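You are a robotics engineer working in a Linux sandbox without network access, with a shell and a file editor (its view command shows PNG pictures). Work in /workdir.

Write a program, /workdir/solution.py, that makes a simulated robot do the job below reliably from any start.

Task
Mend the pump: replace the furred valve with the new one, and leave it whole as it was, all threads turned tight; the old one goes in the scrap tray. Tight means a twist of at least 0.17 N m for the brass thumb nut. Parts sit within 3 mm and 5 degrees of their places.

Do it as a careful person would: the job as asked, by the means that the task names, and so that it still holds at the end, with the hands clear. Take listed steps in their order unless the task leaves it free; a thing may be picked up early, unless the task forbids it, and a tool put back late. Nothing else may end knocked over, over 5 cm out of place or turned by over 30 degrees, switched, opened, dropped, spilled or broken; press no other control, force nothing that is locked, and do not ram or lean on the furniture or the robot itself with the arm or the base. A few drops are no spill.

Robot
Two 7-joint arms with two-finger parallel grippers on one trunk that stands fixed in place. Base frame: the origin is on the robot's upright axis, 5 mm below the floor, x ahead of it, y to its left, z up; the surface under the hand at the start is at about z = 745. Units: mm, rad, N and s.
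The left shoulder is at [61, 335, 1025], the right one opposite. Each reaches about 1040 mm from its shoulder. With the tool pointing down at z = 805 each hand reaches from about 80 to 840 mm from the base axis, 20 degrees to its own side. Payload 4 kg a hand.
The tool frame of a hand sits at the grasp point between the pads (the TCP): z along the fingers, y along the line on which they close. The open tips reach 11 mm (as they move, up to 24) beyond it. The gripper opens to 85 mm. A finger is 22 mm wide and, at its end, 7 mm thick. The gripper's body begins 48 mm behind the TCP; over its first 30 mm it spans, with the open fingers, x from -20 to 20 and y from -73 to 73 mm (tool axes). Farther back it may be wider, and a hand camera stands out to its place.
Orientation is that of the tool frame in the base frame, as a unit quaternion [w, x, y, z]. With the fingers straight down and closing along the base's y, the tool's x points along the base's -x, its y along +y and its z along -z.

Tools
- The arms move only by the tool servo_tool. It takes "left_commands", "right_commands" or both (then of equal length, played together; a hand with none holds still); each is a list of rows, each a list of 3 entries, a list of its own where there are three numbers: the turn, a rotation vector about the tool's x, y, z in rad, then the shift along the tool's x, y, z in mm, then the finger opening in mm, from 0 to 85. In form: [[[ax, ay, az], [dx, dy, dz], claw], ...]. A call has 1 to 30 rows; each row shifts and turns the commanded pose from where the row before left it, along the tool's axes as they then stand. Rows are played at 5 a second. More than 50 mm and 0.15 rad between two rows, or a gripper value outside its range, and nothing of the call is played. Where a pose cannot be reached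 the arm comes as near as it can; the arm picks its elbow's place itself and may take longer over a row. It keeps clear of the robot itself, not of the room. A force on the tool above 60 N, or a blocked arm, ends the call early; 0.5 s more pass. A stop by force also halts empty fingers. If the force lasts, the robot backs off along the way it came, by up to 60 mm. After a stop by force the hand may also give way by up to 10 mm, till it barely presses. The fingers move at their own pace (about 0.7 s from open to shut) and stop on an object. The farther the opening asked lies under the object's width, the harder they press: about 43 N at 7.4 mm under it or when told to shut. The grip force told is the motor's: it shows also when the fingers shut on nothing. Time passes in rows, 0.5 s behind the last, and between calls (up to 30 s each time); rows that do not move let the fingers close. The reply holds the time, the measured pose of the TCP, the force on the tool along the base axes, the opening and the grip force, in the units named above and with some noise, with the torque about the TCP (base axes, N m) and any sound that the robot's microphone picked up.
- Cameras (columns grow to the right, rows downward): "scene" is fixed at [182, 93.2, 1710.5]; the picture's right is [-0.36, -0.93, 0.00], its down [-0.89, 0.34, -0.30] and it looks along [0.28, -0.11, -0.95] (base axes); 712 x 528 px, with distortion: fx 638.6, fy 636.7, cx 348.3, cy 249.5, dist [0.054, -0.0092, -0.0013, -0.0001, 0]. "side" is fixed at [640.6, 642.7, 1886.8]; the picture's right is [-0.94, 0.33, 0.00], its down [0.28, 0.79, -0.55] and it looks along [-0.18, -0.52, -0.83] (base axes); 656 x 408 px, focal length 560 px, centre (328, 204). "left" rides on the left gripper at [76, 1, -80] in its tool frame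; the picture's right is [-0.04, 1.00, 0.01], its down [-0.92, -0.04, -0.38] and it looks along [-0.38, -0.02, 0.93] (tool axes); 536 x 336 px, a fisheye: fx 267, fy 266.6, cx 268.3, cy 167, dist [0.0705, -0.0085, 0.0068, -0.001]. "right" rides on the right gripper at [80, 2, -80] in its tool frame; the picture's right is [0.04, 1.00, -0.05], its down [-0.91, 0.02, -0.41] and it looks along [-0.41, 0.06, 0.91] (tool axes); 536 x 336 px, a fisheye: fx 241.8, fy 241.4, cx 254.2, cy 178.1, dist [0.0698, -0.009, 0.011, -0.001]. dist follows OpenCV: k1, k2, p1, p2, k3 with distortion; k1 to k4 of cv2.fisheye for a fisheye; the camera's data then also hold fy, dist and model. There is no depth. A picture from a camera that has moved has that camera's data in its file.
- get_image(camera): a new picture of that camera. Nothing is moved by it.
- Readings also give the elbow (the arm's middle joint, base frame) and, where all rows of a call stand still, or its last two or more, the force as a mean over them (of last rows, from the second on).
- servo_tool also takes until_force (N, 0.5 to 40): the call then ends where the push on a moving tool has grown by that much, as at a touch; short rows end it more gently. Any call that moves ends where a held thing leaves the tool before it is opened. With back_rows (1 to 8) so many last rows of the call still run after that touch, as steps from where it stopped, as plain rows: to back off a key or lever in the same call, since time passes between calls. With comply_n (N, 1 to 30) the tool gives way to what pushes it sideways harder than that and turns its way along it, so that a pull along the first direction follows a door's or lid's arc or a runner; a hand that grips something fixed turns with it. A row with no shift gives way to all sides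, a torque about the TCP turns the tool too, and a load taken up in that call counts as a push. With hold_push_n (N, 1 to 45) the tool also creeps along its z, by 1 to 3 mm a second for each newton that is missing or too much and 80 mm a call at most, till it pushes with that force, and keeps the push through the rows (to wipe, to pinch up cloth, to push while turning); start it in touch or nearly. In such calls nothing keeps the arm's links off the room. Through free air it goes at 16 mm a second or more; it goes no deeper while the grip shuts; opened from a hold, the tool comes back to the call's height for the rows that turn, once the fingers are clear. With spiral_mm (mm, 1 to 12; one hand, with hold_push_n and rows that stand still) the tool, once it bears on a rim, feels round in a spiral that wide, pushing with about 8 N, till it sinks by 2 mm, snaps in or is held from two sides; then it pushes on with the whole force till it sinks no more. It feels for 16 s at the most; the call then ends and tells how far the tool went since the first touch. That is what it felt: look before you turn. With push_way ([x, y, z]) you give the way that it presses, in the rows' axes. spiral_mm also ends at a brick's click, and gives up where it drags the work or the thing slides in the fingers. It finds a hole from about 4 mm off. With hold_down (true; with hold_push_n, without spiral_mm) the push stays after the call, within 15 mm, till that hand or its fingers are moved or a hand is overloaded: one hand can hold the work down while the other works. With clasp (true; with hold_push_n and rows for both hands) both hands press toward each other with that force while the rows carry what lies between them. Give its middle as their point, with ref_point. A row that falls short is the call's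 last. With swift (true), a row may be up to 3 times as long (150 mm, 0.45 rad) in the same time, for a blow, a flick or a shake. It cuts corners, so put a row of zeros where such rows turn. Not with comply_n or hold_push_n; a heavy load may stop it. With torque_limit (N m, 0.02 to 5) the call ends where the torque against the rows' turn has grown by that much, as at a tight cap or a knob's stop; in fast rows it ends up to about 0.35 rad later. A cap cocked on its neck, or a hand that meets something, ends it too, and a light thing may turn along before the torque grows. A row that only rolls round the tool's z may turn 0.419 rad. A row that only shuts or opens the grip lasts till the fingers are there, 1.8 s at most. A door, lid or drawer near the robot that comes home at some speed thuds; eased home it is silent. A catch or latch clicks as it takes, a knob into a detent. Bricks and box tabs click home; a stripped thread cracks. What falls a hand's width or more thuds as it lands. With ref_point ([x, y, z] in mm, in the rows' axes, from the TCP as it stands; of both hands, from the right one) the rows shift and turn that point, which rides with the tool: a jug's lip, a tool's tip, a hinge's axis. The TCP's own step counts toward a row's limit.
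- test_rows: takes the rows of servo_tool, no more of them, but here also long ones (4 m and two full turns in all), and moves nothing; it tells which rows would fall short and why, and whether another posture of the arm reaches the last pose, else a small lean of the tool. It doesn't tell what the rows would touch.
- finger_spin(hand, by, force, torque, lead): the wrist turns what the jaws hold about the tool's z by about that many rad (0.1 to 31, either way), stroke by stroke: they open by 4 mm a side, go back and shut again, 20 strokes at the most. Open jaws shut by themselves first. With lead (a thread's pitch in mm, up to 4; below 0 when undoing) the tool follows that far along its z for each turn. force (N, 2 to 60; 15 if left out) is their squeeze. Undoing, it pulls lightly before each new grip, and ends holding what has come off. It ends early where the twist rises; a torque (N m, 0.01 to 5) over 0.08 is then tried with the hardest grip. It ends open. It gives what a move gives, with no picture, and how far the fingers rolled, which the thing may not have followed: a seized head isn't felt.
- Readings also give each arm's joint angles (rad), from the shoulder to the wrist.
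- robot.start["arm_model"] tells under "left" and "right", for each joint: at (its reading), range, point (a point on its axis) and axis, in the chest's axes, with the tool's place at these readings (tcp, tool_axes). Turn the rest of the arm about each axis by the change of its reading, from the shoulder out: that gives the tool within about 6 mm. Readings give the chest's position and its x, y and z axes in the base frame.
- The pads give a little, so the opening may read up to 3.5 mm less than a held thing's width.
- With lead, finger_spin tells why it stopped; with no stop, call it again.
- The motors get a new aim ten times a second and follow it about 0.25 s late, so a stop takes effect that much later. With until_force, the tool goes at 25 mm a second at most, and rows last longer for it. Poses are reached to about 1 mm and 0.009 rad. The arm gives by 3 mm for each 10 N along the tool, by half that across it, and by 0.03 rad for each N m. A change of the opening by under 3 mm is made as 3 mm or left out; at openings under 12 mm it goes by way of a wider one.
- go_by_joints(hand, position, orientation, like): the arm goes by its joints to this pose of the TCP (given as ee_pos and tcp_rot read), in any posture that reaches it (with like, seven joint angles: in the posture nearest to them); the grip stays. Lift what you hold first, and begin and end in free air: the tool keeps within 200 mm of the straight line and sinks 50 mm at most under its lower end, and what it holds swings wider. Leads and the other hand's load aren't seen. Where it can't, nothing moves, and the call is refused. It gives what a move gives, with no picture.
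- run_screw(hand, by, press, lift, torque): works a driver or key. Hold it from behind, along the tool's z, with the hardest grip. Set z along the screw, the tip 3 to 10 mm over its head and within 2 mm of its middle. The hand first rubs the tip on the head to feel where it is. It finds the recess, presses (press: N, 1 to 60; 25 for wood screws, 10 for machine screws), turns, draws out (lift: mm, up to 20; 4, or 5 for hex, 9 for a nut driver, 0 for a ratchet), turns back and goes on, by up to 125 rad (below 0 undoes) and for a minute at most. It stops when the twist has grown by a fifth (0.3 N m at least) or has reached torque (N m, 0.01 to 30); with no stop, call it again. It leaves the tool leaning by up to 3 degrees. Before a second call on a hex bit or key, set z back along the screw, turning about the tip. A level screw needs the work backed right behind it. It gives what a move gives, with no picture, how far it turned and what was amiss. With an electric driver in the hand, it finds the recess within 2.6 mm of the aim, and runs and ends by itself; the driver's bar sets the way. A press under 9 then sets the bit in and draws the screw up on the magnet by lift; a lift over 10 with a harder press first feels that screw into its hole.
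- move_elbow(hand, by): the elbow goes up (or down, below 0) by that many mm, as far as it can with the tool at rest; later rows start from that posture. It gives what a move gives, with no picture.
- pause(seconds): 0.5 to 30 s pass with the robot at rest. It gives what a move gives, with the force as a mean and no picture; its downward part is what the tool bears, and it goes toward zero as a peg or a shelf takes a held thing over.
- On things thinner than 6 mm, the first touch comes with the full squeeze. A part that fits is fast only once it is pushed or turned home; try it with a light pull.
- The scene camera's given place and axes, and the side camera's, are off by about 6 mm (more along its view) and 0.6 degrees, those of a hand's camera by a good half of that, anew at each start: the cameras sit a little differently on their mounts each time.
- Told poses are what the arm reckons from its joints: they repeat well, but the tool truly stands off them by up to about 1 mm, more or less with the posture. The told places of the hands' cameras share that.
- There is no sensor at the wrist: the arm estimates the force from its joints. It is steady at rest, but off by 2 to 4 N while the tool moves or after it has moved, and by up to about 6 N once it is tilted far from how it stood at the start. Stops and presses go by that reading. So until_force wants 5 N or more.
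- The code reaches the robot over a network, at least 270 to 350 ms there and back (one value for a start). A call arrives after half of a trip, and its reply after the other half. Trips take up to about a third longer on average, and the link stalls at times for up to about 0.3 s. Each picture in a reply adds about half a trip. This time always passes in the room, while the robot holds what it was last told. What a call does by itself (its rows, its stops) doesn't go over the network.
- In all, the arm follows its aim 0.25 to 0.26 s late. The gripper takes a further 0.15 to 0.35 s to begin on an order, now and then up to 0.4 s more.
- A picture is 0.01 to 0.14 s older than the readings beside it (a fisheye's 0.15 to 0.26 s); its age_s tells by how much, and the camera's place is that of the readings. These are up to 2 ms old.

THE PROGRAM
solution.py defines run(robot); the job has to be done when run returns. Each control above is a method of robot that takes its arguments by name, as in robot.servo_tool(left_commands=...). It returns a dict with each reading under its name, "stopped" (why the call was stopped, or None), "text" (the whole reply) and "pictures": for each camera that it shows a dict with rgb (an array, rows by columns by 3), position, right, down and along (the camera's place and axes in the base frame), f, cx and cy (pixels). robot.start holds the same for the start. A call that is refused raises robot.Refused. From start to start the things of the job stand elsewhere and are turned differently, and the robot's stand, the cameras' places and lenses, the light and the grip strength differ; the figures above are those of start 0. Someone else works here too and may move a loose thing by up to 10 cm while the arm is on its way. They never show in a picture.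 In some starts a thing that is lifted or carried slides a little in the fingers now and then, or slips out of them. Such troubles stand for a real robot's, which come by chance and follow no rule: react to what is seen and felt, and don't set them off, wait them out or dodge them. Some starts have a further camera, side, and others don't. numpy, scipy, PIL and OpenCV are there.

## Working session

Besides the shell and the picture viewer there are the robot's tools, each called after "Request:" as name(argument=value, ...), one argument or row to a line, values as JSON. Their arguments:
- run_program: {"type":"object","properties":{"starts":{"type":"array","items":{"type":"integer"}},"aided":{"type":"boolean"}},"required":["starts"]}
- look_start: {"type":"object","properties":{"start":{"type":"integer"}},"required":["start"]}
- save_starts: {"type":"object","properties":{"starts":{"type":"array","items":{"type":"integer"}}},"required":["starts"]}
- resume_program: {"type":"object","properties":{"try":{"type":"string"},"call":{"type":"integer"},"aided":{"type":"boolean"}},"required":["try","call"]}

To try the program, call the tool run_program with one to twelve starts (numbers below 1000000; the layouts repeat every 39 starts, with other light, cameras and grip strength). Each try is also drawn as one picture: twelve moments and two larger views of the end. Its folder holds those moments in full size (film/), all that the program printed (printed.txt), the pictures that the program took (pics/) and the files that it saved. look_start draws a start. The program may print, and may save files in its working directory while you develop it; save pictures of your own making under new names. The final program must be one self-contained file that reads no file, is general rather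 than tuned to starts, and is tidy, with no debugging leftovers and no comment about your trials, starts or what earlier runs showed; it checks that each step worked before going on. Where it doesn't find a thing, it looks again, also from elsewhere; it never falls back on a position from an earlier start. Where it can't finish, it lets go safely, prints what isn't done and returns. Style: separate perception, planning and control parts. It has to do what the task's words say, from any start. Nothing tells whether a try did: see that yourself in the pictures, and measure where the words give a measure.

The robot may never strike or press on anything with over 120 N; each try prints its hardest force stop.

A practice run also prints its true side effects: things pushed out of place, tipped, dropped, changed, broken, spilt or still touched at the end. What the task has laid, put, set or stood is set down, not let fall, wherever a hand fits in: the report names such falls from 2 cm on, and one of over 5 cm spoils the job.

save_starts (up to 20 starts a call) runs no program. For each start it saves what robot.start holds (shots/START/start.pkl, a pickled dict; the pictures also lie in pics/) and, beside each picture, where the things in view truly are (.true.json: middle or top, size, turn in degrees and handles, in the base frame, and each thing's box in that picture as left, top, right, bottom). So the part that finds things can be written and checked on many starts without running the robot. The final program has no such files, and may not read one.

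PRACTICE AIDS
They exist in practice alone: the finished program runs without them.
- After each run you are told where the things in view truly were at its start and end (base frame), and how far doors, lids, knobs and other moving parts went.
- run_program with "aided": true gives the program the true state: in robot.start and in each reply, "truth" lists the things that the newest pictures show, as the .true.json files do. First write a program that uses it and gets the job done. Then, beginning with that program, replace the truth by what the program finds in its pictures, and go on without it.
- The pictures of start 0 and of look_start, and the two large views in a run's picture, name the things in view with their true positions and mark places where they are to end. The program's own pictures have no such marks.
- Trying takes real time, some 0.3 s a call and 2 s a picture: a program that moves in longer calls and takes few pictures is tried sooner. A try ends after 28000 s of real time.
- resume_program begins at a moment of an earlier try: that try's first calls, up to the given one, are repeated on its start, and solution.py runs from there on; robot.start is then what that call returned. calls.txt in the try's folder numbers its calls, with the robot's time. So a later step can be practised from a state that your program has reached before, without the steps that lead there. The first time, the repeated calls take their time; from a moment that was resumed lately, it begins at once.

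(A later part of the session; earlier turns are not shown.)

View /workdir/dev/m0.png

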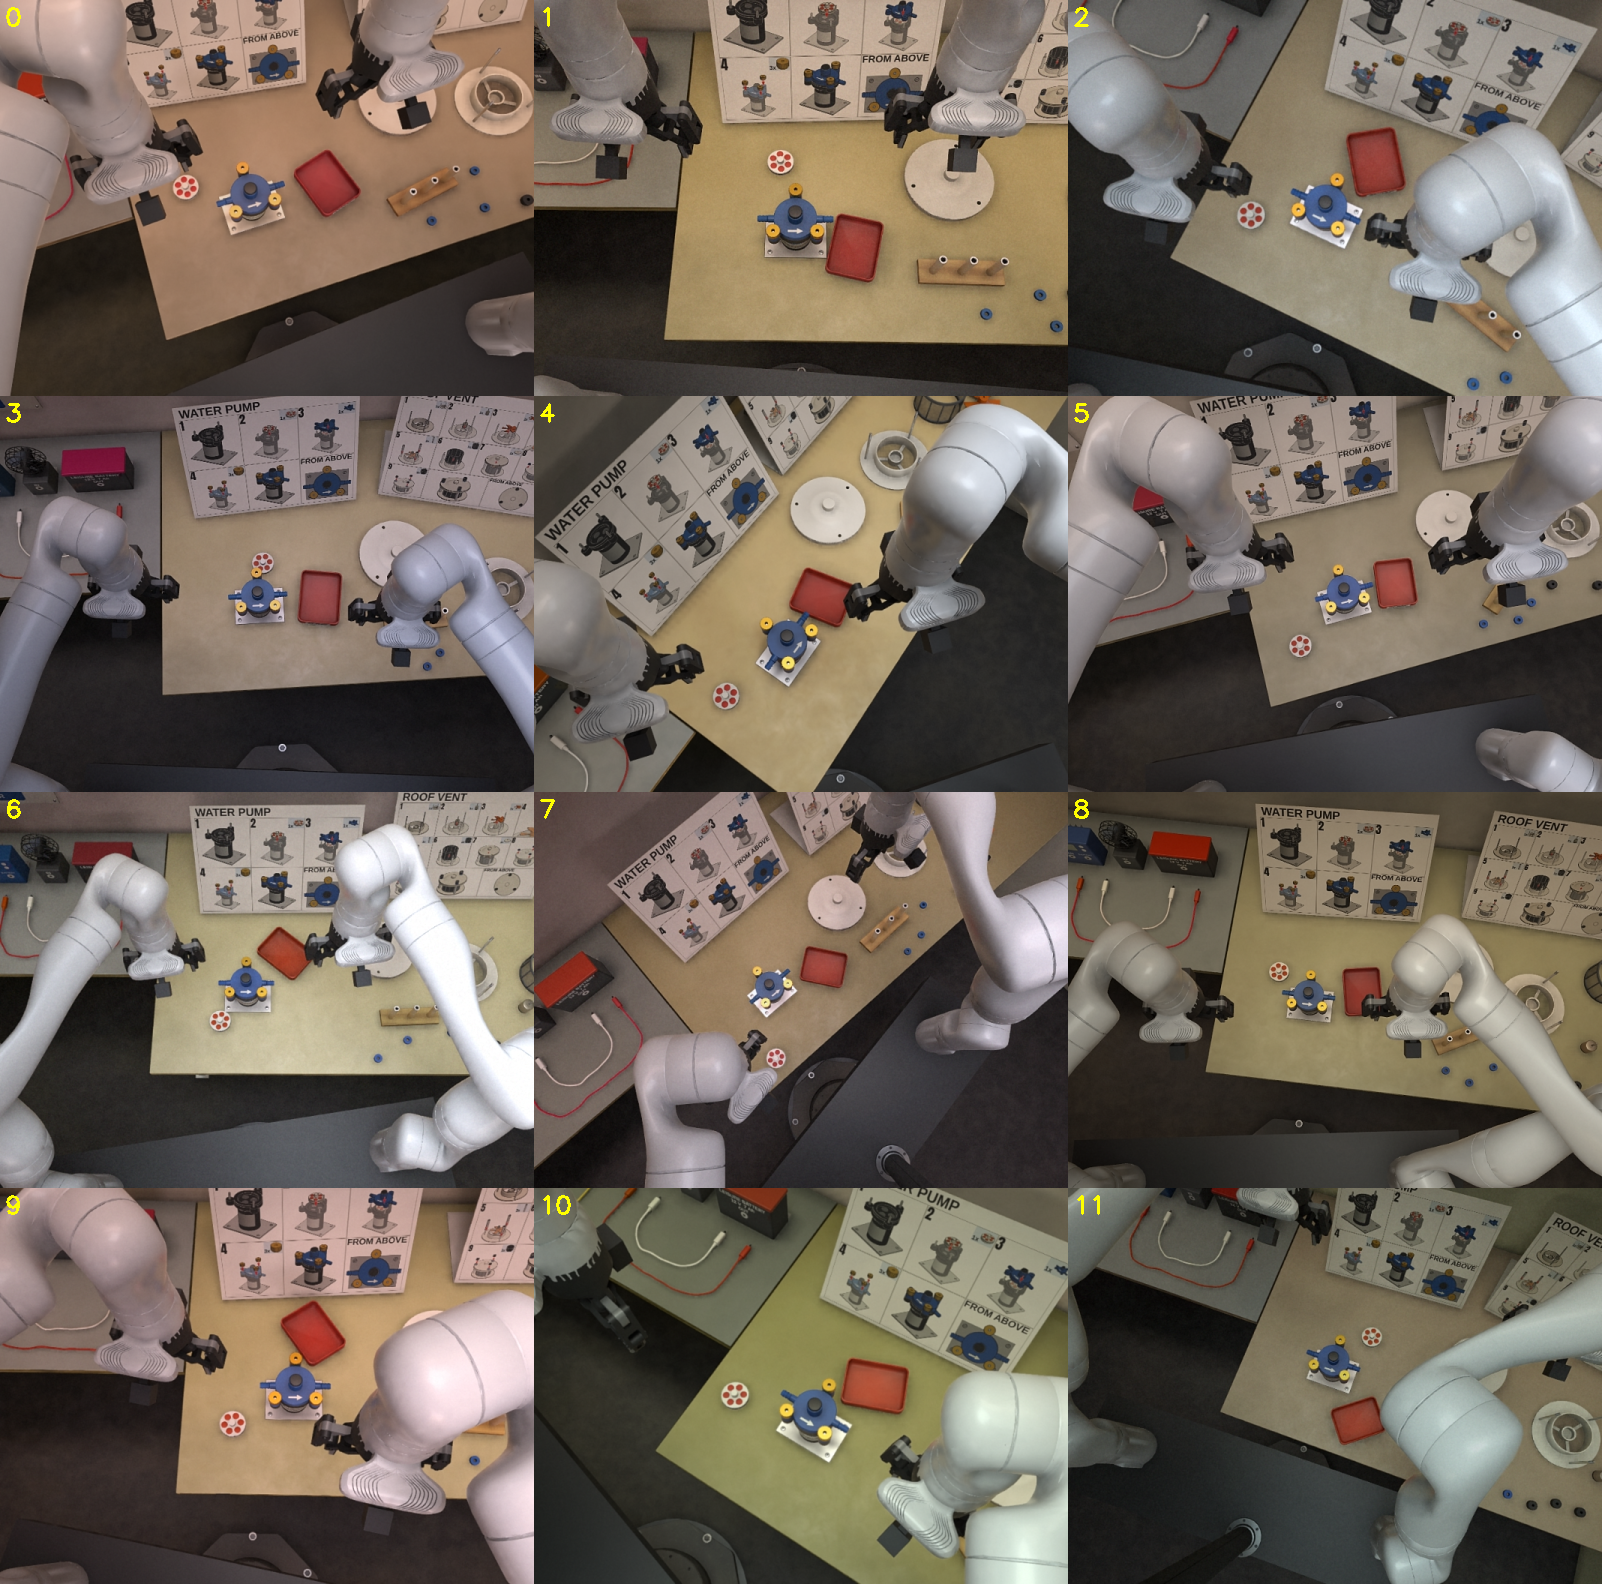

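View /workdir/dev/m1.png

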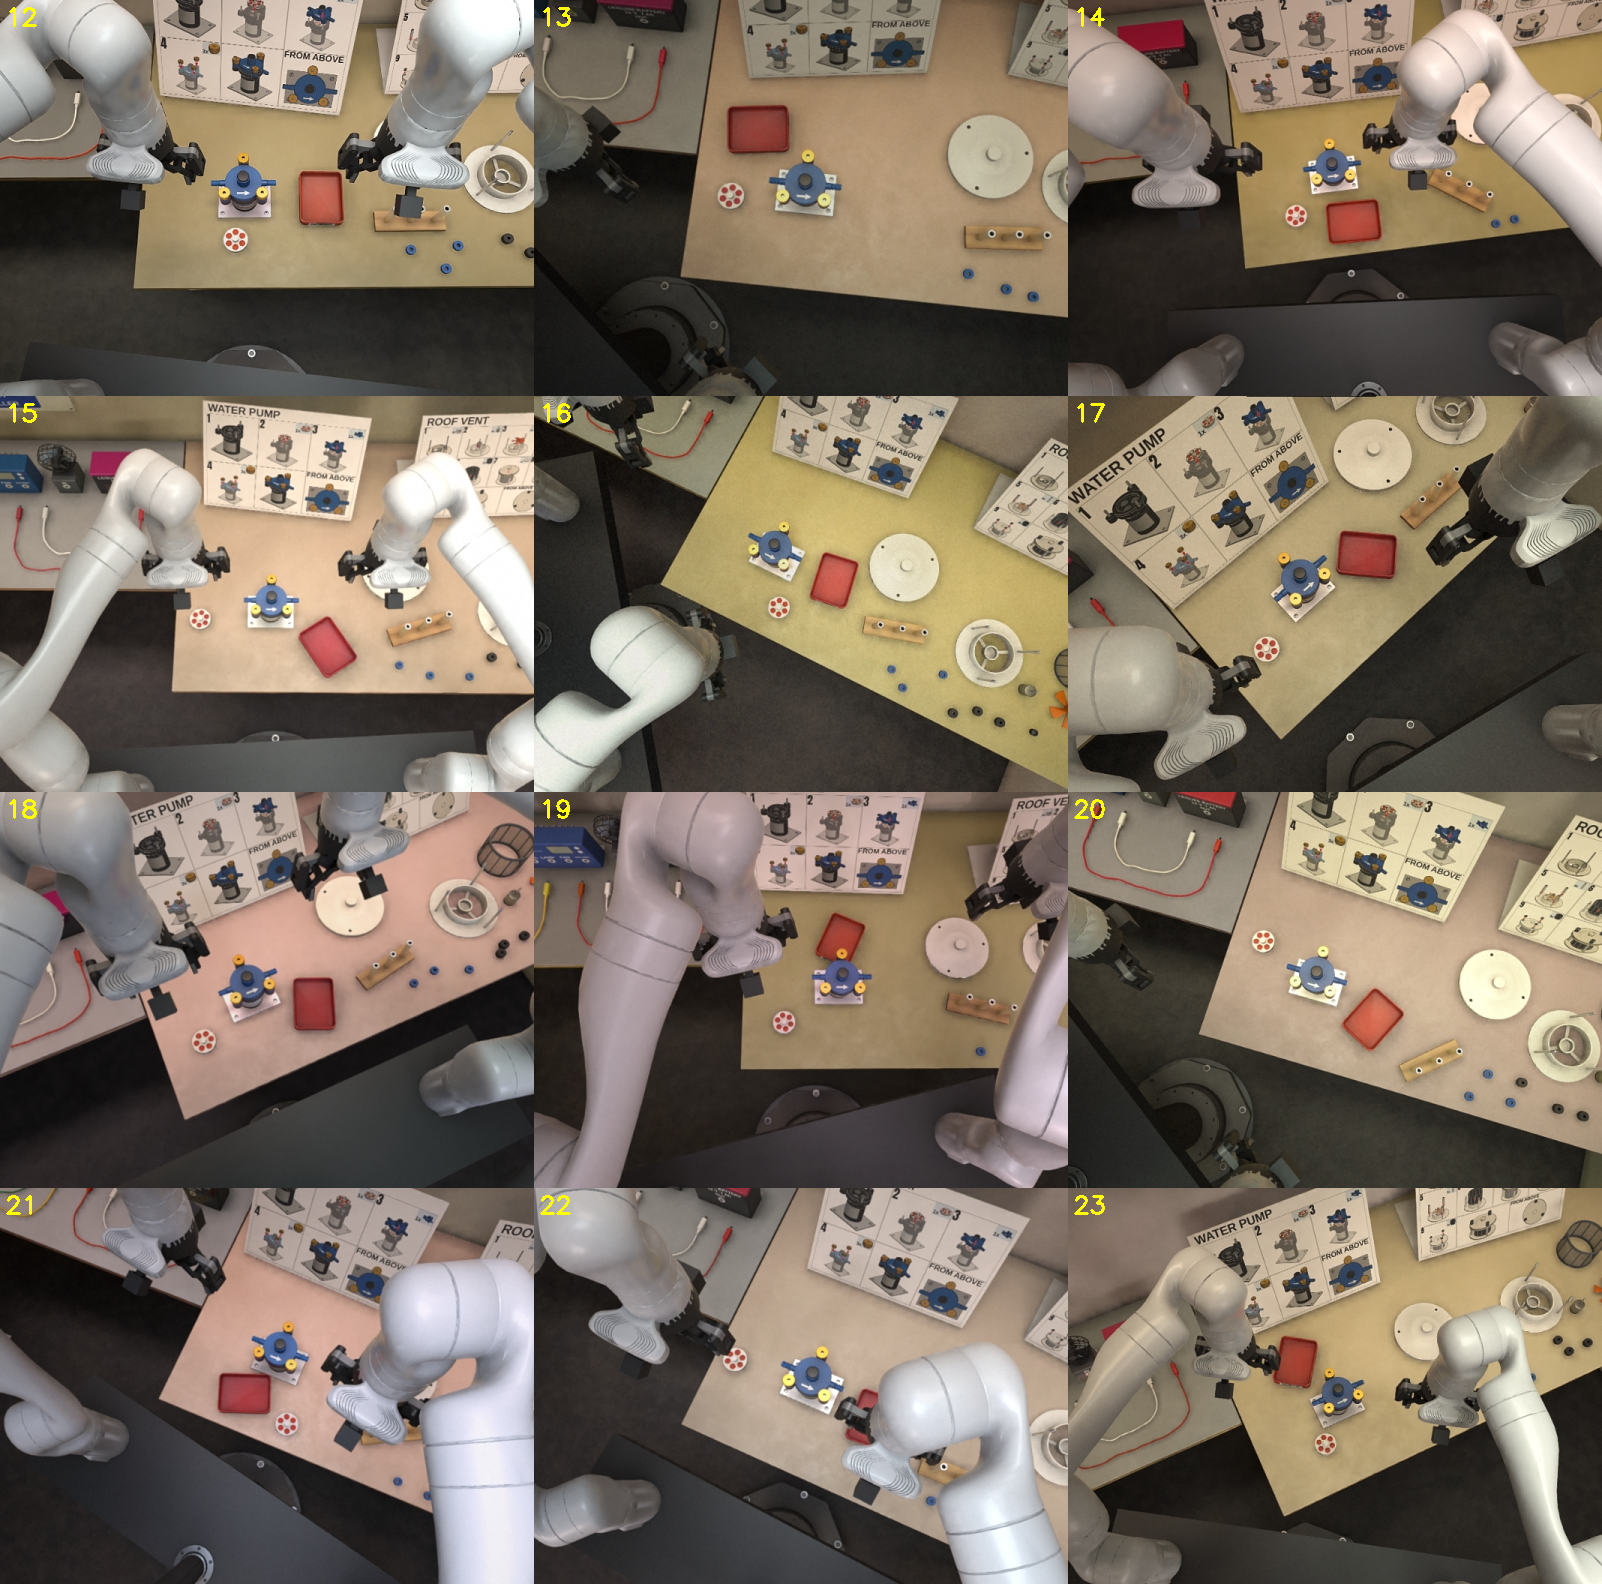

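View /workdir/dev/m2.png

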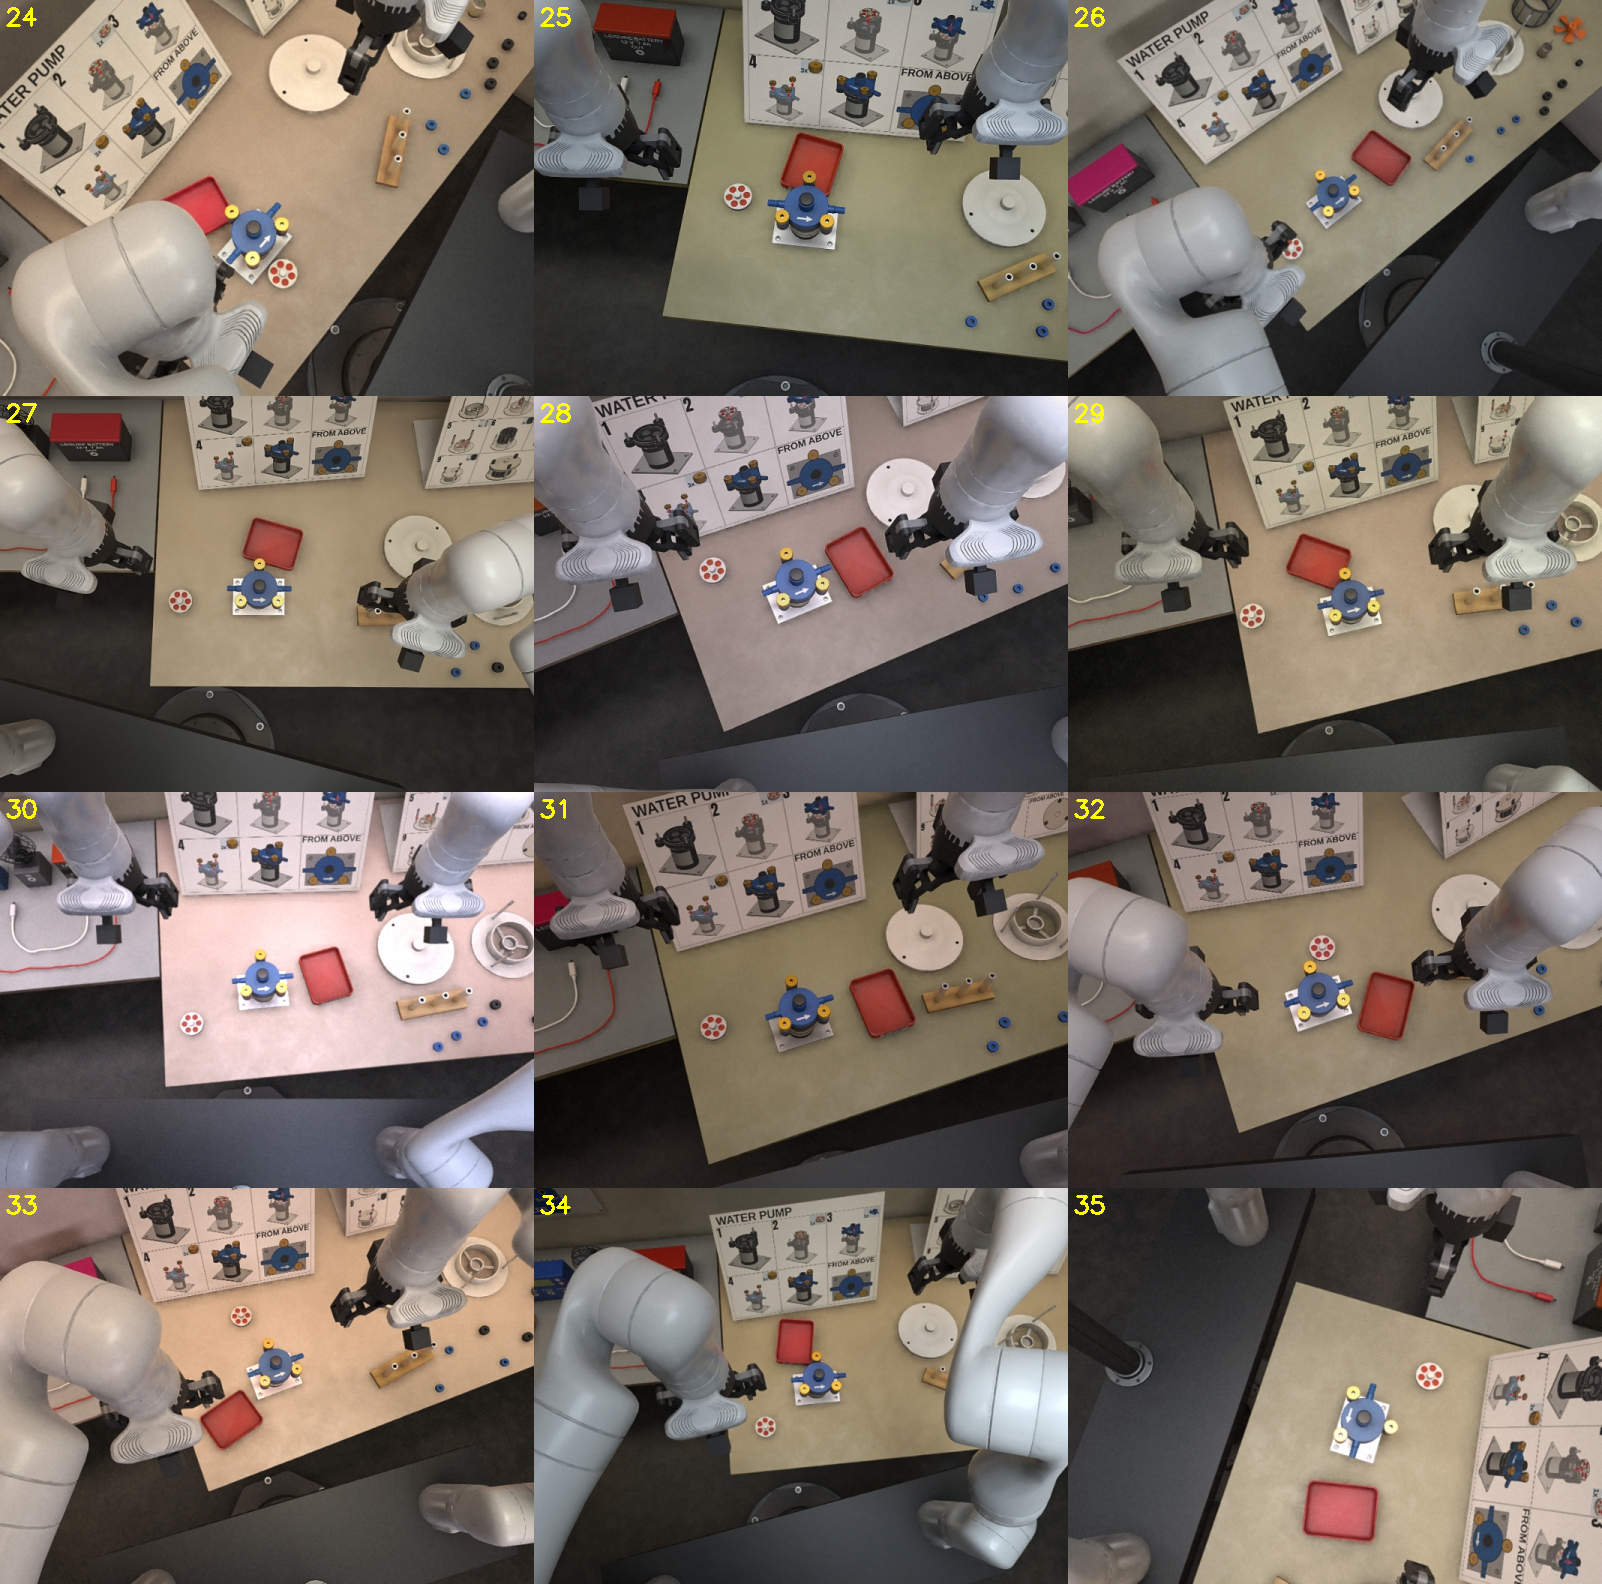

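```bash
cd /workdir; cat > dev/truth.py <<'E'
import json,glob,pickle
def truth(s):
    T={}
    for f in glob.glob(f'/workdir/shots/{s}/pics/*.true.json'):
        for t in json.load(open(f))['things']:
            T[(t['name'],tuple(t.get('centre',t.get('top'))))]=t
    return list(T.values())
def start(s): return pickle.load(open(f'/workdir/shots/{s}/start.pkl','rb'))
if __name__=='__main__':
  for s in range(39):
    T=truth(s); d=start(s)
    g=lambda n:[( [int(x) for x in t.get('centre',t.get('top'))],int(t['yaw']),t.get('tilt')) for t in T if t['name']==n]
    print(s,len(d['pictures']),'head',g('pump head'),[t['size'][0] for t in T if t['name']=='pump head'],'valve',g('valve'),'tray',g('pump scrap'),g('leaflet'))
E
python3 dev/truth.py
```

```text
0 4 head [([454, 16, 859], -93, 0)] [135.0] valve [([534, 131, 757], 55, 0)] tray [([435, -149, 749], -77, None)] []
1 4 head [([425, 36, 855], -87, 0)] [136.0] valve [([573, 77, 752], 8, 0)] tray [([396, -80, 744], 81, None)] []
2 4 head [([504, -45, 860], -104, 0)] [134.0] valve [([469, 100, 759], -46, 0)] tray [([619, -118, 751], -69, None)] []
3 4 head [([553, 87, 854], -85, 0)] [135.0] valve [([652, 82, 753], 160, 0)] tray [([567, -60, 745], -93, None)] []
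4 4 head [([504, -4, 851], -52, 0)] [135.0] valve [([445, 138, 748], -22, 0)] tray [([589, -115, 741], -40, None)] []
5 4 head [([471, -47, 849], -84, 0)] [137.0] valve [([370, 76, 745], 179, 0)] tray [([486, -183, 737], -93, None)] []
6 4 head [([495, -59, 852], -99, 0)] [134.0] valve [([428, 21, 750], -141, 0)] tray [([584, -171, 743], 131, None)] []
7 4 head [([483, -138, 846], -98, 0)] [132.0] valve [([347, -7, 746], 179, 0)] tray [([410, -286, 739], -62, None)] []
8 4 head [([492, -109, 854], -98, 0)] [129.0] valve [([573, -28, 757], 67, 0)] tray [([512, -243, 749], 92, None)] []
9 4 head [([520, -27, 863], -79, 0)] [138.0] valve [([431, 86, 759], 110, 0)] tray [([665, -41, 751], 135, None)] []
10 4 head [([545, -78, 848], -76, 0)] [138.0] valve [([469, 77, 743], -162, 0)] tray [([681, -105, 735], 34, None)] []
11 4 head [([412, -74, 863], -91, 0)] [135.0] valve [([524, -142, 761], 61, 0)] tray [([298, -176, 753], 37, None)] [([765, -153, 873], -88, 0), ([747, -616, 873], -102, 0)]
12 4 head [([528, 65, 851], -83, 0)] [136.0] valve [([420, 72, 748], -114, 0)] tray [([537, -107, 740], -85, None)] []
13 4 head [([665, -70, 857], -51, 0)] [139.0] valve [([541, 30, 752], -27, 0)] tray [([682, 91, 744], 46, None)] []
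14 4 head [([483, 62, 854], -85, 0)] [132.0] valve [([375, 154, 754], 173, 0)] tray [([354, 16, 746], 3, None)] [([756, 84, 877], -86, 0)]
15 4 head [([488, -2, 846], -93, 0)] [130.0] valve [([467, 175, 747], 108, 0)] tray [([380, -135, 740], -60, None)] []
16 4 head [([584, 73, 848], -40, 0)] [139.0] valve [([553, -67, 743], 74, 0)] tray [([707, -32, 735], -31, None)] []
17 4 head [([579, 2, 857], -76, 0)] [132.0] valve [([494, 126, 757], 166, 0)] tray [([572, -159, 750], 146, None)] []
18 4 head [([439, -38, 845], -90, 0)] [136.0] valve [([372, 101, 742], -96, 0)] tray [([350, -165, 734], 67, None)] []
19 4 head [([468, -162, 852], -104, 0)] [136.0] valve [([404, -8, 749], -1, 0)] tray [([573, -195, 741], -128, None)] []
20 4 head [([673, 1, 851], -57, 0)] [139.0] valve [([628, 159, 746], 141, 0)] tray [([706, -160, 738], 97, None)] []
21 4 head [([449, 99, 849], -79, 0)] [137.0] valve [([316, -3, 746], -86, 0)] tray [([322, 122, 738], -148, None)] []
22 4 head [([472, 106, 867], -87, 0)] [140.0] valve [([437, 292, 761], -170, 0)] tray [([453, -53, 752], -84, None)] []
23 4 head [([506, -22, 858], -57, 0)] [136.0] valve [([389, -12, 755], -95, 0)] tray [([594, 97, 747], -92, None)] []
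24 4 head [([472, -4, 852], -99, 0)] [136.0] valve [([390, 17, 750], -105, 0)] tray [([593, 3, 742], 150, None)] []
25 4 head [([483, -78, 845], -96, 0)] [136.0] valve [([528, 55, 742], -21, 0)] tray [([595, -89, 734], -107, None)] [([779, -184, 873], -95, 0)]
26 4 head [([468, -5, 842], -99, 0)] [130.0] valve [([455, 149, 744], -24, 0)] tray [([446, -165, 736], -85, None)] []
27 4 head [([494, -54, 852], -76, 0)] [133.0] valve [([430, 111, 751], 162, 0)] tray [([610, -57, 743], 178, None)] []
28 4 head [([449, 150, 856], -77, 0)] [139.0] valve [([519, 314, 751], -49, 0)] tray [([482, 9, 743], -71, None)] [([722, 219, 881], -81, 0)]
29 4 head [([451, -69, 841], -82, 0)] [132.0] valve [([451, 136, 741], -9, 0)] tray [([555, -13, 734], 153, None)] []
30 4 head [([420, -45, 854], -85, 0)] [133.0] valve [([330, 117, 753], 154, 0)] tray [([444, -193, 746], -74, None)] []
31 4 head [([431, 27, 842], -86, 0)] [131.0] valve [([457, 195, 743], 70, 0)] tray [([425, -143, 736], -85, None)] []
32 4 head [([487, 45, 855], -76, 0)] [138.0] valve [([596, 24, 751], 28, 0)] tray [([458, -98, 743], 70, None)] []
33 4 head [([461, -55, 856], -85, 0)] [131.0] valve [([619, -20, 757], 78, 0)] tray [([375, 71, 749], -161, None)] []
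34 4 head [([460, -144, 844], -99, 0)] [132.0] valve [([383, 11, 744], 170, 0)] tray [([585, -120, 736], -109, None)] [([765, -181, 859], -96, 0)]
35 4 head [([398, 9, 844], -90, 0)] [129.0] valve [([486, 137, 746], -95, 0)] tray [([396, -144, 739], -80, None)] [([698, 15, 863], -84, 0)]
36 4 head [([665, -8, 854], -97, 0)] [136.0] valve [([560, 128, 751], -127, 0)] tray [([584, -113, 743], -144, None)] []
37 4 head [([494, 27, 864], -77, 0)] [139.0] valve [([428, -78, 759], 35, 0)] tray [([595, 34, 751], -168, None)] []
38 4 head [([455, 17, 853], -92, 0)] [133.0] valve [([333, 75, 752], 161, 0)] tray [([575, -14, 744], 75, None)] [([824, 11, 882], -92, 0)]
```

```bash
cd /workdir; cat > dev/base.py <<'E'
import numpy as np, cv2, pickle, time
from scipy.spatial.transform import Rotation as Rot
np.set_printoptions(precision=2, suppress=True, linewidth=200)
def quatR(q): return Rot.from_quat([q[1],q[2],q[3],q[0]]).as_matrix()
DOWN=np.diag([-1.,1.,-1.])
def Rz(a): return Rot.from_rotvec([0,0,a]).as_matrix()
def down(yaw): return Rz(yaw)@DOWN
class Arm:
    def __init__(s,robot,side):
        s.r=robot; s.side=side; s.last=robot.start; s.w=s.last[side+'_gripper_width']; s.w=min(85,s.w); s.pics=[]
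    def g(s,k): return s.last[s.side+'_'+k]
    @property
    def p(s): return np.array(s.g('ee_pos'))
    @property
    def R(s): return quatR(s.g('tcp_rot'))
    @property
    def yaw(s):
        M=s.R@DOWN.T; return np.arctan2(M[1,0],M[0,0])
    def show(s,tag=''):
        rv=Rot.from_matrix(s.R@down(s.yaw).T).as_rotvec()
        print(tag,'t',s.last['clock'],'p',s.p,'yaw %.1f'%np.degrees(s.yaw),'lean',np.degrees(rv[:2]),'F',s.g('ft_force'),'T',s.g('torque'),'w',s.g('gripper_width'),'gf',s.g('grasp_force'),'q',s.g('joint angles'),'stop',s.last['stopped'])
    def rows(s,rows,**k):
        s.last=s.r.servo_tool(**{s.side+'_commands':rows},**k); return s.last
    def move(s,p=None,R=None,w=None,step=40,turn=0.14,hold=0,**k):
        p0,R0=s.p,s.R
        p=p0 if p is None else np.array(p,float); R=R0 if R is None else R
        if w is not None: s.w=w
        rv=Rot.from_matrix(R0.T@R).as_rotvec()
        n=int(max(1,np.ceil(np.linalg.norm(p-p0)/step),np.ceil(np.linalg.norm(rv)/turn)))
        rows=[];Rc=R0
        for i in range(n):
            rows.append([(rv/n).tolist(),(Rc.T@(p-p0)/n).tolist(),s.w]); Rc=Rc@Rot.from_rotvec(rv/n).as_matrix()
        rows+=[[[0,0,0],[0,0,0],s.w]]*hold
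        for i in range(0,len(rows),30):
            s.rows(rows[i:i+30],**k)
            if s.last['stopped']: break
        return s.last
    def grip(s,w,n=1,**k):
        s.w=w; return s.rows([[[0,0,0],[0,0,0],w]]*n,**k)
    def pic(s,cam=None,tag=''):
        cam=cam or s.side
        r=s.r.get_image(camera=cam); P=r['pictures'][cam]
        P['tcp']=s.p;P['R']=s.R;P['tag']=tag;P['cam']=cam;P['truth']=r.get('truth'); P['w']=s.g('gripper_width')
        s.pics.append(P); s.lastpic=r
        pickle.dump(s.pics,open(s.side+'_pics.pkl','wb'))
        return P
def things(rep,name): 
    T=rep['truth']
    if isinstance(T,dict): T=T['things']
    return [t for t in T if t['name']==name]
E
cat > dev/e1.py <<'E'
def run(robot):
    print(robot.start['truth'])
    print([m for m in dir(robot) if not m.startswith('_')])
    L=Arm(robot,'left'); Rr=Arm(robot,'right')
    head=np.array(things(robot.start,'pump head')[0]['centre'])
    valve=np.array(things(robot.start,'valve')[0]['centre'])
    Rr.move([400,-400,1127]); Rr.show()
    print(Rr.last['text'], list(Rr.last), list(Rr.last['pictures']))
    for yaw in (0,-60,-120,-180):
        tgt=[head[0],head[1],930]
        L.move(tgt,down(np.radians(yaw))); L.show(str(tgt)); L.pic()
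    print(L.lastpic['text'],list(L.lastpic))
    for yaw in (-60,0,60,120,):
        tgt=[head[0],head[1],910]
        L.move(tgt,down(np.radians(yaw))); L.show(str(tgt)); L.pic()
    L.move([valve[0],valve[1]+30,930],down(np.radians(-0)))
    L.move([valve[0],valve[1]+30,930],down(np.radians(-90)))
    L.move([valve[0],valve[1],800]); L.show(); L.pic()
    L.move([valve[0],valve[1],1000]);
    L.move([560,0,1000],down(0))
    L.move([620,0,1000],Rot.from_rotvec([0,-0.6,0]).as_matrix()@down(0)); L.show(); L.pic()
    L.pic('scene')
E
cat dev/base.py dev/e1.py > solution.py
```

```text
(no output)
```

Request:
run_program(
  starts=[0],
  aided=true,
)

```text
start 0: the program ran to its end; ended at 42 s after 26 calls; force stops 0; side effects: none; picture: runs/003_start0/film.png
truly, at the start (base frame, mm): valve middle [534.0, 131.0, 757.0], turned 55.0 degrees; pump head middle [454.0, 16.0, 859.0], turned -93.0 degrees; brass thumb nut middle [493.0, 14.0, 858.0], turned -93.0 degrees; brass thumb nut middle [417.0, 56.0, 858.0], turned -93.0 degrees; brass thumb nut middle [413.0, -20.0, 858.0], turned -93.0 degrees; pump scrap top [435.0, -149.0, 749.0], turned -77.0 degrees; spacer tube middle [341.0, -281.0, 793.0], turned -83.0 degrees; scrap tray middle [435.0, -149.0, 757.0], turned -77.0 degrees; spacer tube middle [347.0, -330.0, 793.0], turned -83.0 degrees; spacer tube middle [353.0, -379.0, 793.0], turned -83.0 degrees; spacer holder middle [347.0, -330.0, 758.0], turned -83.0 degrees; sealing washer middle [284.0, -320.0, 749.0], turned -80.0 degrees; vent dome middle [561.0, -373.0, 764.0], turned -111.0 degrees
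truly, at the end (base frame, mm): valve middle [534.0, 131.0, 757.0], turned 55.0 degrees; pump head middle [454.0, 16.0, 859.0], turned -93.0 degrees; brass thumb nut middle [493.0, 14.0, 858.0], turned -93.0 degrees; brass thumb nut middle [417.0, 56.0, 858.0], turned -93.0 degrees; brass thumb nut middle [413.0, -20.0, 858.0], turned -93.0 degrees; pump scrap top [435.0, -149.0, 749.0], turned -77.0 degrees; leaflet middle [801.0, -28.0, 869.0], turned -101.0 degrees; spacer tube middle [353.0, -379.0, 793.0], turned -83.0 degrees; scrap tray middle [435.0, -149.0, 757.0], turned -77.0 degrees; spacer tube middle [347.0, -330.0, 793.0], turned -83.0 degrees; spacer tube middle [341.0, -281.0, 793.0], turned -83.0 degrees; sealing washer middle [350.0, -454.0, 749.0], turned -68.0 degrees; spacer holder middle [347.0, -330.0, 758.0], turned -83.0 degrees; sealing washer middle [271.0, -434.0, 749.0], turned -59.0 degrees; vent dome middle [561.0, -373.0, 764.0], turned -111.0 degrees; sealing washer middle [284.0, -320.0, 749.0], turned -80.0 degrees
eft_torque', 'left_gripper_width', 'left_grasp_force', 'left_joint angles', 'left_elbow', 'right_ee_pos', 'right_tcp_rot', 'right_ft_force', 'right_torque', 'right_gripper_width', 'right_grasp_force', 'right_joint angles', 'right_elbow', "right joints allow a turn about the tool's z of", 'chest position', 'chest axes', 'truth', 'pictures'] []
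[np.float64(454.0), np.float64(16.0), 930] t 5.6 p [454.   16.1 930.4] yaw 0.0 lean [0. 0.] F [-0.1, 0.5, -1.4] T [-0.01, 0.14, 0.03] w 85.2 gf 0.2 q [0.429, 0.599, -0.398, 1.468, 0.244, 1.126, 2.272] stop None
[np.float64(454.0), np.float64(16.0), 930] t 8.7 p [453.9  16.6 930.6] yaw -60.1 lean [-0.1   0.06] F [0.2, -0.3, -0.4] T [0.0, 0.09, -0.02] w 85.2 gf 0.1 q [0.18, 0.728, -0.881, 1.457, 0.574, 1.227, 3.06] stop None
[np.float64(454.0), np.float64(16.0), 930] t 11.4 p [452.7  15.7 929.6] yaw -89.7 lean [ 0.   -0.16] F [-0.9, -0.2, -0.7] T [-0.05, -0.03, -0.03] w 85.2 gf 0.1 q [0.127, 1.429, -2.037, 1.461, 1.471, 2.046, 3.061] stop None
[np.float64(454.0), np.float64(16.0), 930] t 13.7 p [451.9  16.2 928.8] yaw -90.2 lean [-0.   -0.16] F [-0.7, -0.3, -1.0] T [-0.01, -0.12, 0.16] w 85.2 gf 0.0 q [0.127, 1.429, -2.033, 1.466, 1.47, 2.044, 3.065] stop None
taken ['stopped', 'text', 'taken', 'truth', 'pictures']
[np.float64(454.0), np.float64(16.0), 910] t 15.8 p [454.   15.9 910.3] yaw -59.8 lean [ 0.14 -0.21] F [-0.4, -0.6, -0.4] T [0.07, -0.09, 0.01] w 85.2 gf 0.0 q [0.052, 1.281, -1.754, 1.485, 1.297, 1.773, 2.594] stop None
[np.float64(454.0), np.float64(16.0), 910] t 18.8 p [453.7  15.7 909.9] yaw 0.0 lean [-0.23  0.  ] F [0.7, -0.4, -1.4] T [0.14, -0.04, 0.06] w 85.2 gf 0.1 q [0.033, 1.199, -1.641, 1.487, 1.206, 1.663, 1.592] stop None
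[np.float64(454.0), np.float64(16.0), 910] t 21.7 p [453.9  15.7 910.3] yaw 60.3 lean [0. 0.] F [0.3, 0.2, -0.7] T [0.1, 0.03, 0.0] w 85.2 gf 0.0 q [0.033, 1.093, -1.489, 1.482, 1.087, 1.539, 0.602] stop None
[np.float64(454.0), np.float64(16.0), 910] t 24.7 p [453.5  15.8 909.9] yaw 120.0 lean [0.02 0.26] F [-0.6, -0.5, -0.6] T [0.01, -0.06, -0.03] w 85.2 gf 0.0 q [0.049, 0.983, -1.318, 1.48, 0.948, 1.415, -0.354] stop None
 t 33.9 p [534.  131.1 800.2] yaw -71.0 lean [-0.07 -0.09] F [-0.5, -0.2, -0.5] T [0.1, -0.15, 0.06] w 85.2 gf 0.1 q [-0.227, 1.475, -1.672, 1.562, 1.477, 1.672, 3.035] stop None
 t 40.7 p [ 620.8    0.7 1000.2] yaw 0.3 lean [ -0.13 -34.55] F [0.3, 0.4, -2.4] T [-0.17, -0.09, -0.09] w 85.2 gf 0.0 q [0.084, 0.953, -1.367, 1.415, 1.529, 1.417, 1.66] stop None
```

```bash
cd /workdir/runs/003_start0; ls . pics film; head -c 3500 printed.txt | tail -c 1800; cat calls.txt | cut -c1-150 | head -30; cat > /workdir/dev/mont.py <<'E'
import sys,pickle,cv2,numpy as np
# mont.py pkl out scale cols idx...
P=pickle.load(open(sys.argv[1],'rb')); sc=float(sys.argv[3]); cols=int(sys.argv[4])
idx=[int(i) for i in sys.argv[5:]] or range(len(P))
ims=[]
for i in idx:
    m=cv2.resize(np.ascontiguousarray(P[i]['rgb'][...,::-1]),(int(536*sc),int(336*sc)),interpolation=cv2.INTER_CUBIC if sc>1 else cv2.INTER_AREA)
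    cv2.putText(m,f"{i} {P[i].get('tag','')}",(5,18),0,0.55,(0,255,255),2); ims.append(m)
while len(ims)%cols: ims.append(ims[0]*0)
cv2.imwrite(sys.argv[2],np.vstack([np.hstack(ims[i:i+cols]) for i in range(0,len(ims),cols)]))
E
python3 /workdir/dev/mont.py left_pics.pkl /workdir/dev/a.png 1.7 2 0 4 5 7 8 9
```

```text
.:
calls.txt
film
film.png
left_pics.pkl
pics
printed.txt
solution.py

film:
00_0s.png
01_6s.png
02_6s.png
03_11s.png
04_19s.png
05_25s.png
06_25s.png
07_32s.png
08_39s.png
09_42s.png
10_42s.png
11_42s.png

pics:
000_left.json
000_left.png
000_right.json
000_right.png
000_scene.json
000_scene.png
000_side.json
000_side.png
004_left.json
004_left.png
006_left.json
006_left.png
009_left.json
009_left.png
011_left.json
011_left.png
013_left.json
013_left.png
016_left.json
016_left.png
018_left.json
018_left.png
021_left.json
021_left.png
026_left.json
026_left.png
031_left.json
031_left.png
032_scene.json
032_scene.png
3.0, 764.0], 'size': [172.0, 172.0, 38.0], 'yaw': -111.0, 'tilt': 0, 'foot_top_z': [745.0, 783.0]}]
['Refused', 'start']
 t 2.6 p [ 399.5 -400.8 1127.2] yaw 0.0 lean [0. 0.] F [-0.5, -0.2, 0.1] T [-0.32, 0.11, -0.05] w 85.2 gf 0.1 q [-1.222, 0.267, -1.312, 1.492, 0.258, 1.58, 3.061] stop None
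clock: 2.6
left_ee_pos: [433.1, 153.8, 1127.9]
left_tcp_rot: [-0.001, 0.0, 1.0, 0.0]
left_ft_force: [-0.4, 0.1, -0.1]
left_torque: [0.06, -0.04, 0.15]
left_gripper_width: 85.2
left_grasp_force: 0.1
left_joint angles: [0.154, 0.262, -0.393, 1.312, 0.098, 1.587, 2.609]
left_elbow: [166.1, 319.2, 1432.0]
right_ee_pos: [399.5, -400.8, 1127.2]
right_tcp_rot: [0.0, 0.0, 1.0, 0.0]
right_ft_force: [-0.5, -0.2, 0.1]
right_torque: [-0.32, 0.11, -0.05]
right_gripper_width: 85.2
right_grasp_force: 0.1
right_joint angles: [-1.222, 0.267, -1.312, 1.492, 0.258, 1.58, 3.061]
right_elbow: [86.1, -431.9, 1432.0]
right joints allow a turn about the tool's z of: [6.283, -0.698]
chest position: [-0.0, -0.1, 1024.7]
chest axes: [[1.0, -0.0001, 0.0], [0.0001, 1.0, 0.0], [0.0, 0.0, 1.0]] ['stopped', 'text', 'clock', 'left_ee_pos', 'left_tcp_rot', 'left_ft_force', 'left_torque', 'left_gripper_width', 'left_grasp_force', 'left_joint angles', 'left_elbow', 'right_ee_pos', 'right_tcp_rot', 'right_ft_force', 'right_torque', 'right_gripper_width', 'right_grasp_force', 'right_joint angles', 'right_elbow', "right joints allow a turn about the tool's z of", 'chest position', 'chest axes', 'truth', 'pictures'] []
[np.float64(454.0), np.float64(16.0), 930] t 5.6 p [454.   16.1 930.4] yaw 0.0 lean [0. 0.] F [-0.1, 0.5, -1.4] T [-0.01, 0.14, 0.03] w 85.2 gf 0.2 q [0.429, 0.599, -0.398, 1.468, 0.244, 1.126, 2.272] stop None
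[np.float64(454.0), np.float64(16.0), 930] t 8.7 p [453.9  16.6 930.6] yaw -60.1 lean [-0.1   0.1 2.6 s servo_tool
2 5.6 s servo_tool
3 5.9 s get_image
4 8.7 s servo_tool
5 9.0 s get_image
6 11.4 s servo_tool
7 11.7 s get_image
8 13.7 s servo_tool
9 14.0 s get_image
10 15.8 s servo_tool
11 16.1 s get_image
12 18.8 s servo_tool
13 19.1 s get_image
14 21.7 s servo_tool
15 22.1 s get_image
16 24.7 s servo_tool
17 25.1 s get_image
18 29.1 s servo_tool
19 32.1 s servo_tool
20 33.9 s servo_tool
21 34.2 s get_image
22 36.2 s servo_tool
23 38.8 s servo_tool
24 40.7 s servo_tool
25 41.0 s get_image
26 41.5 s get_image
```

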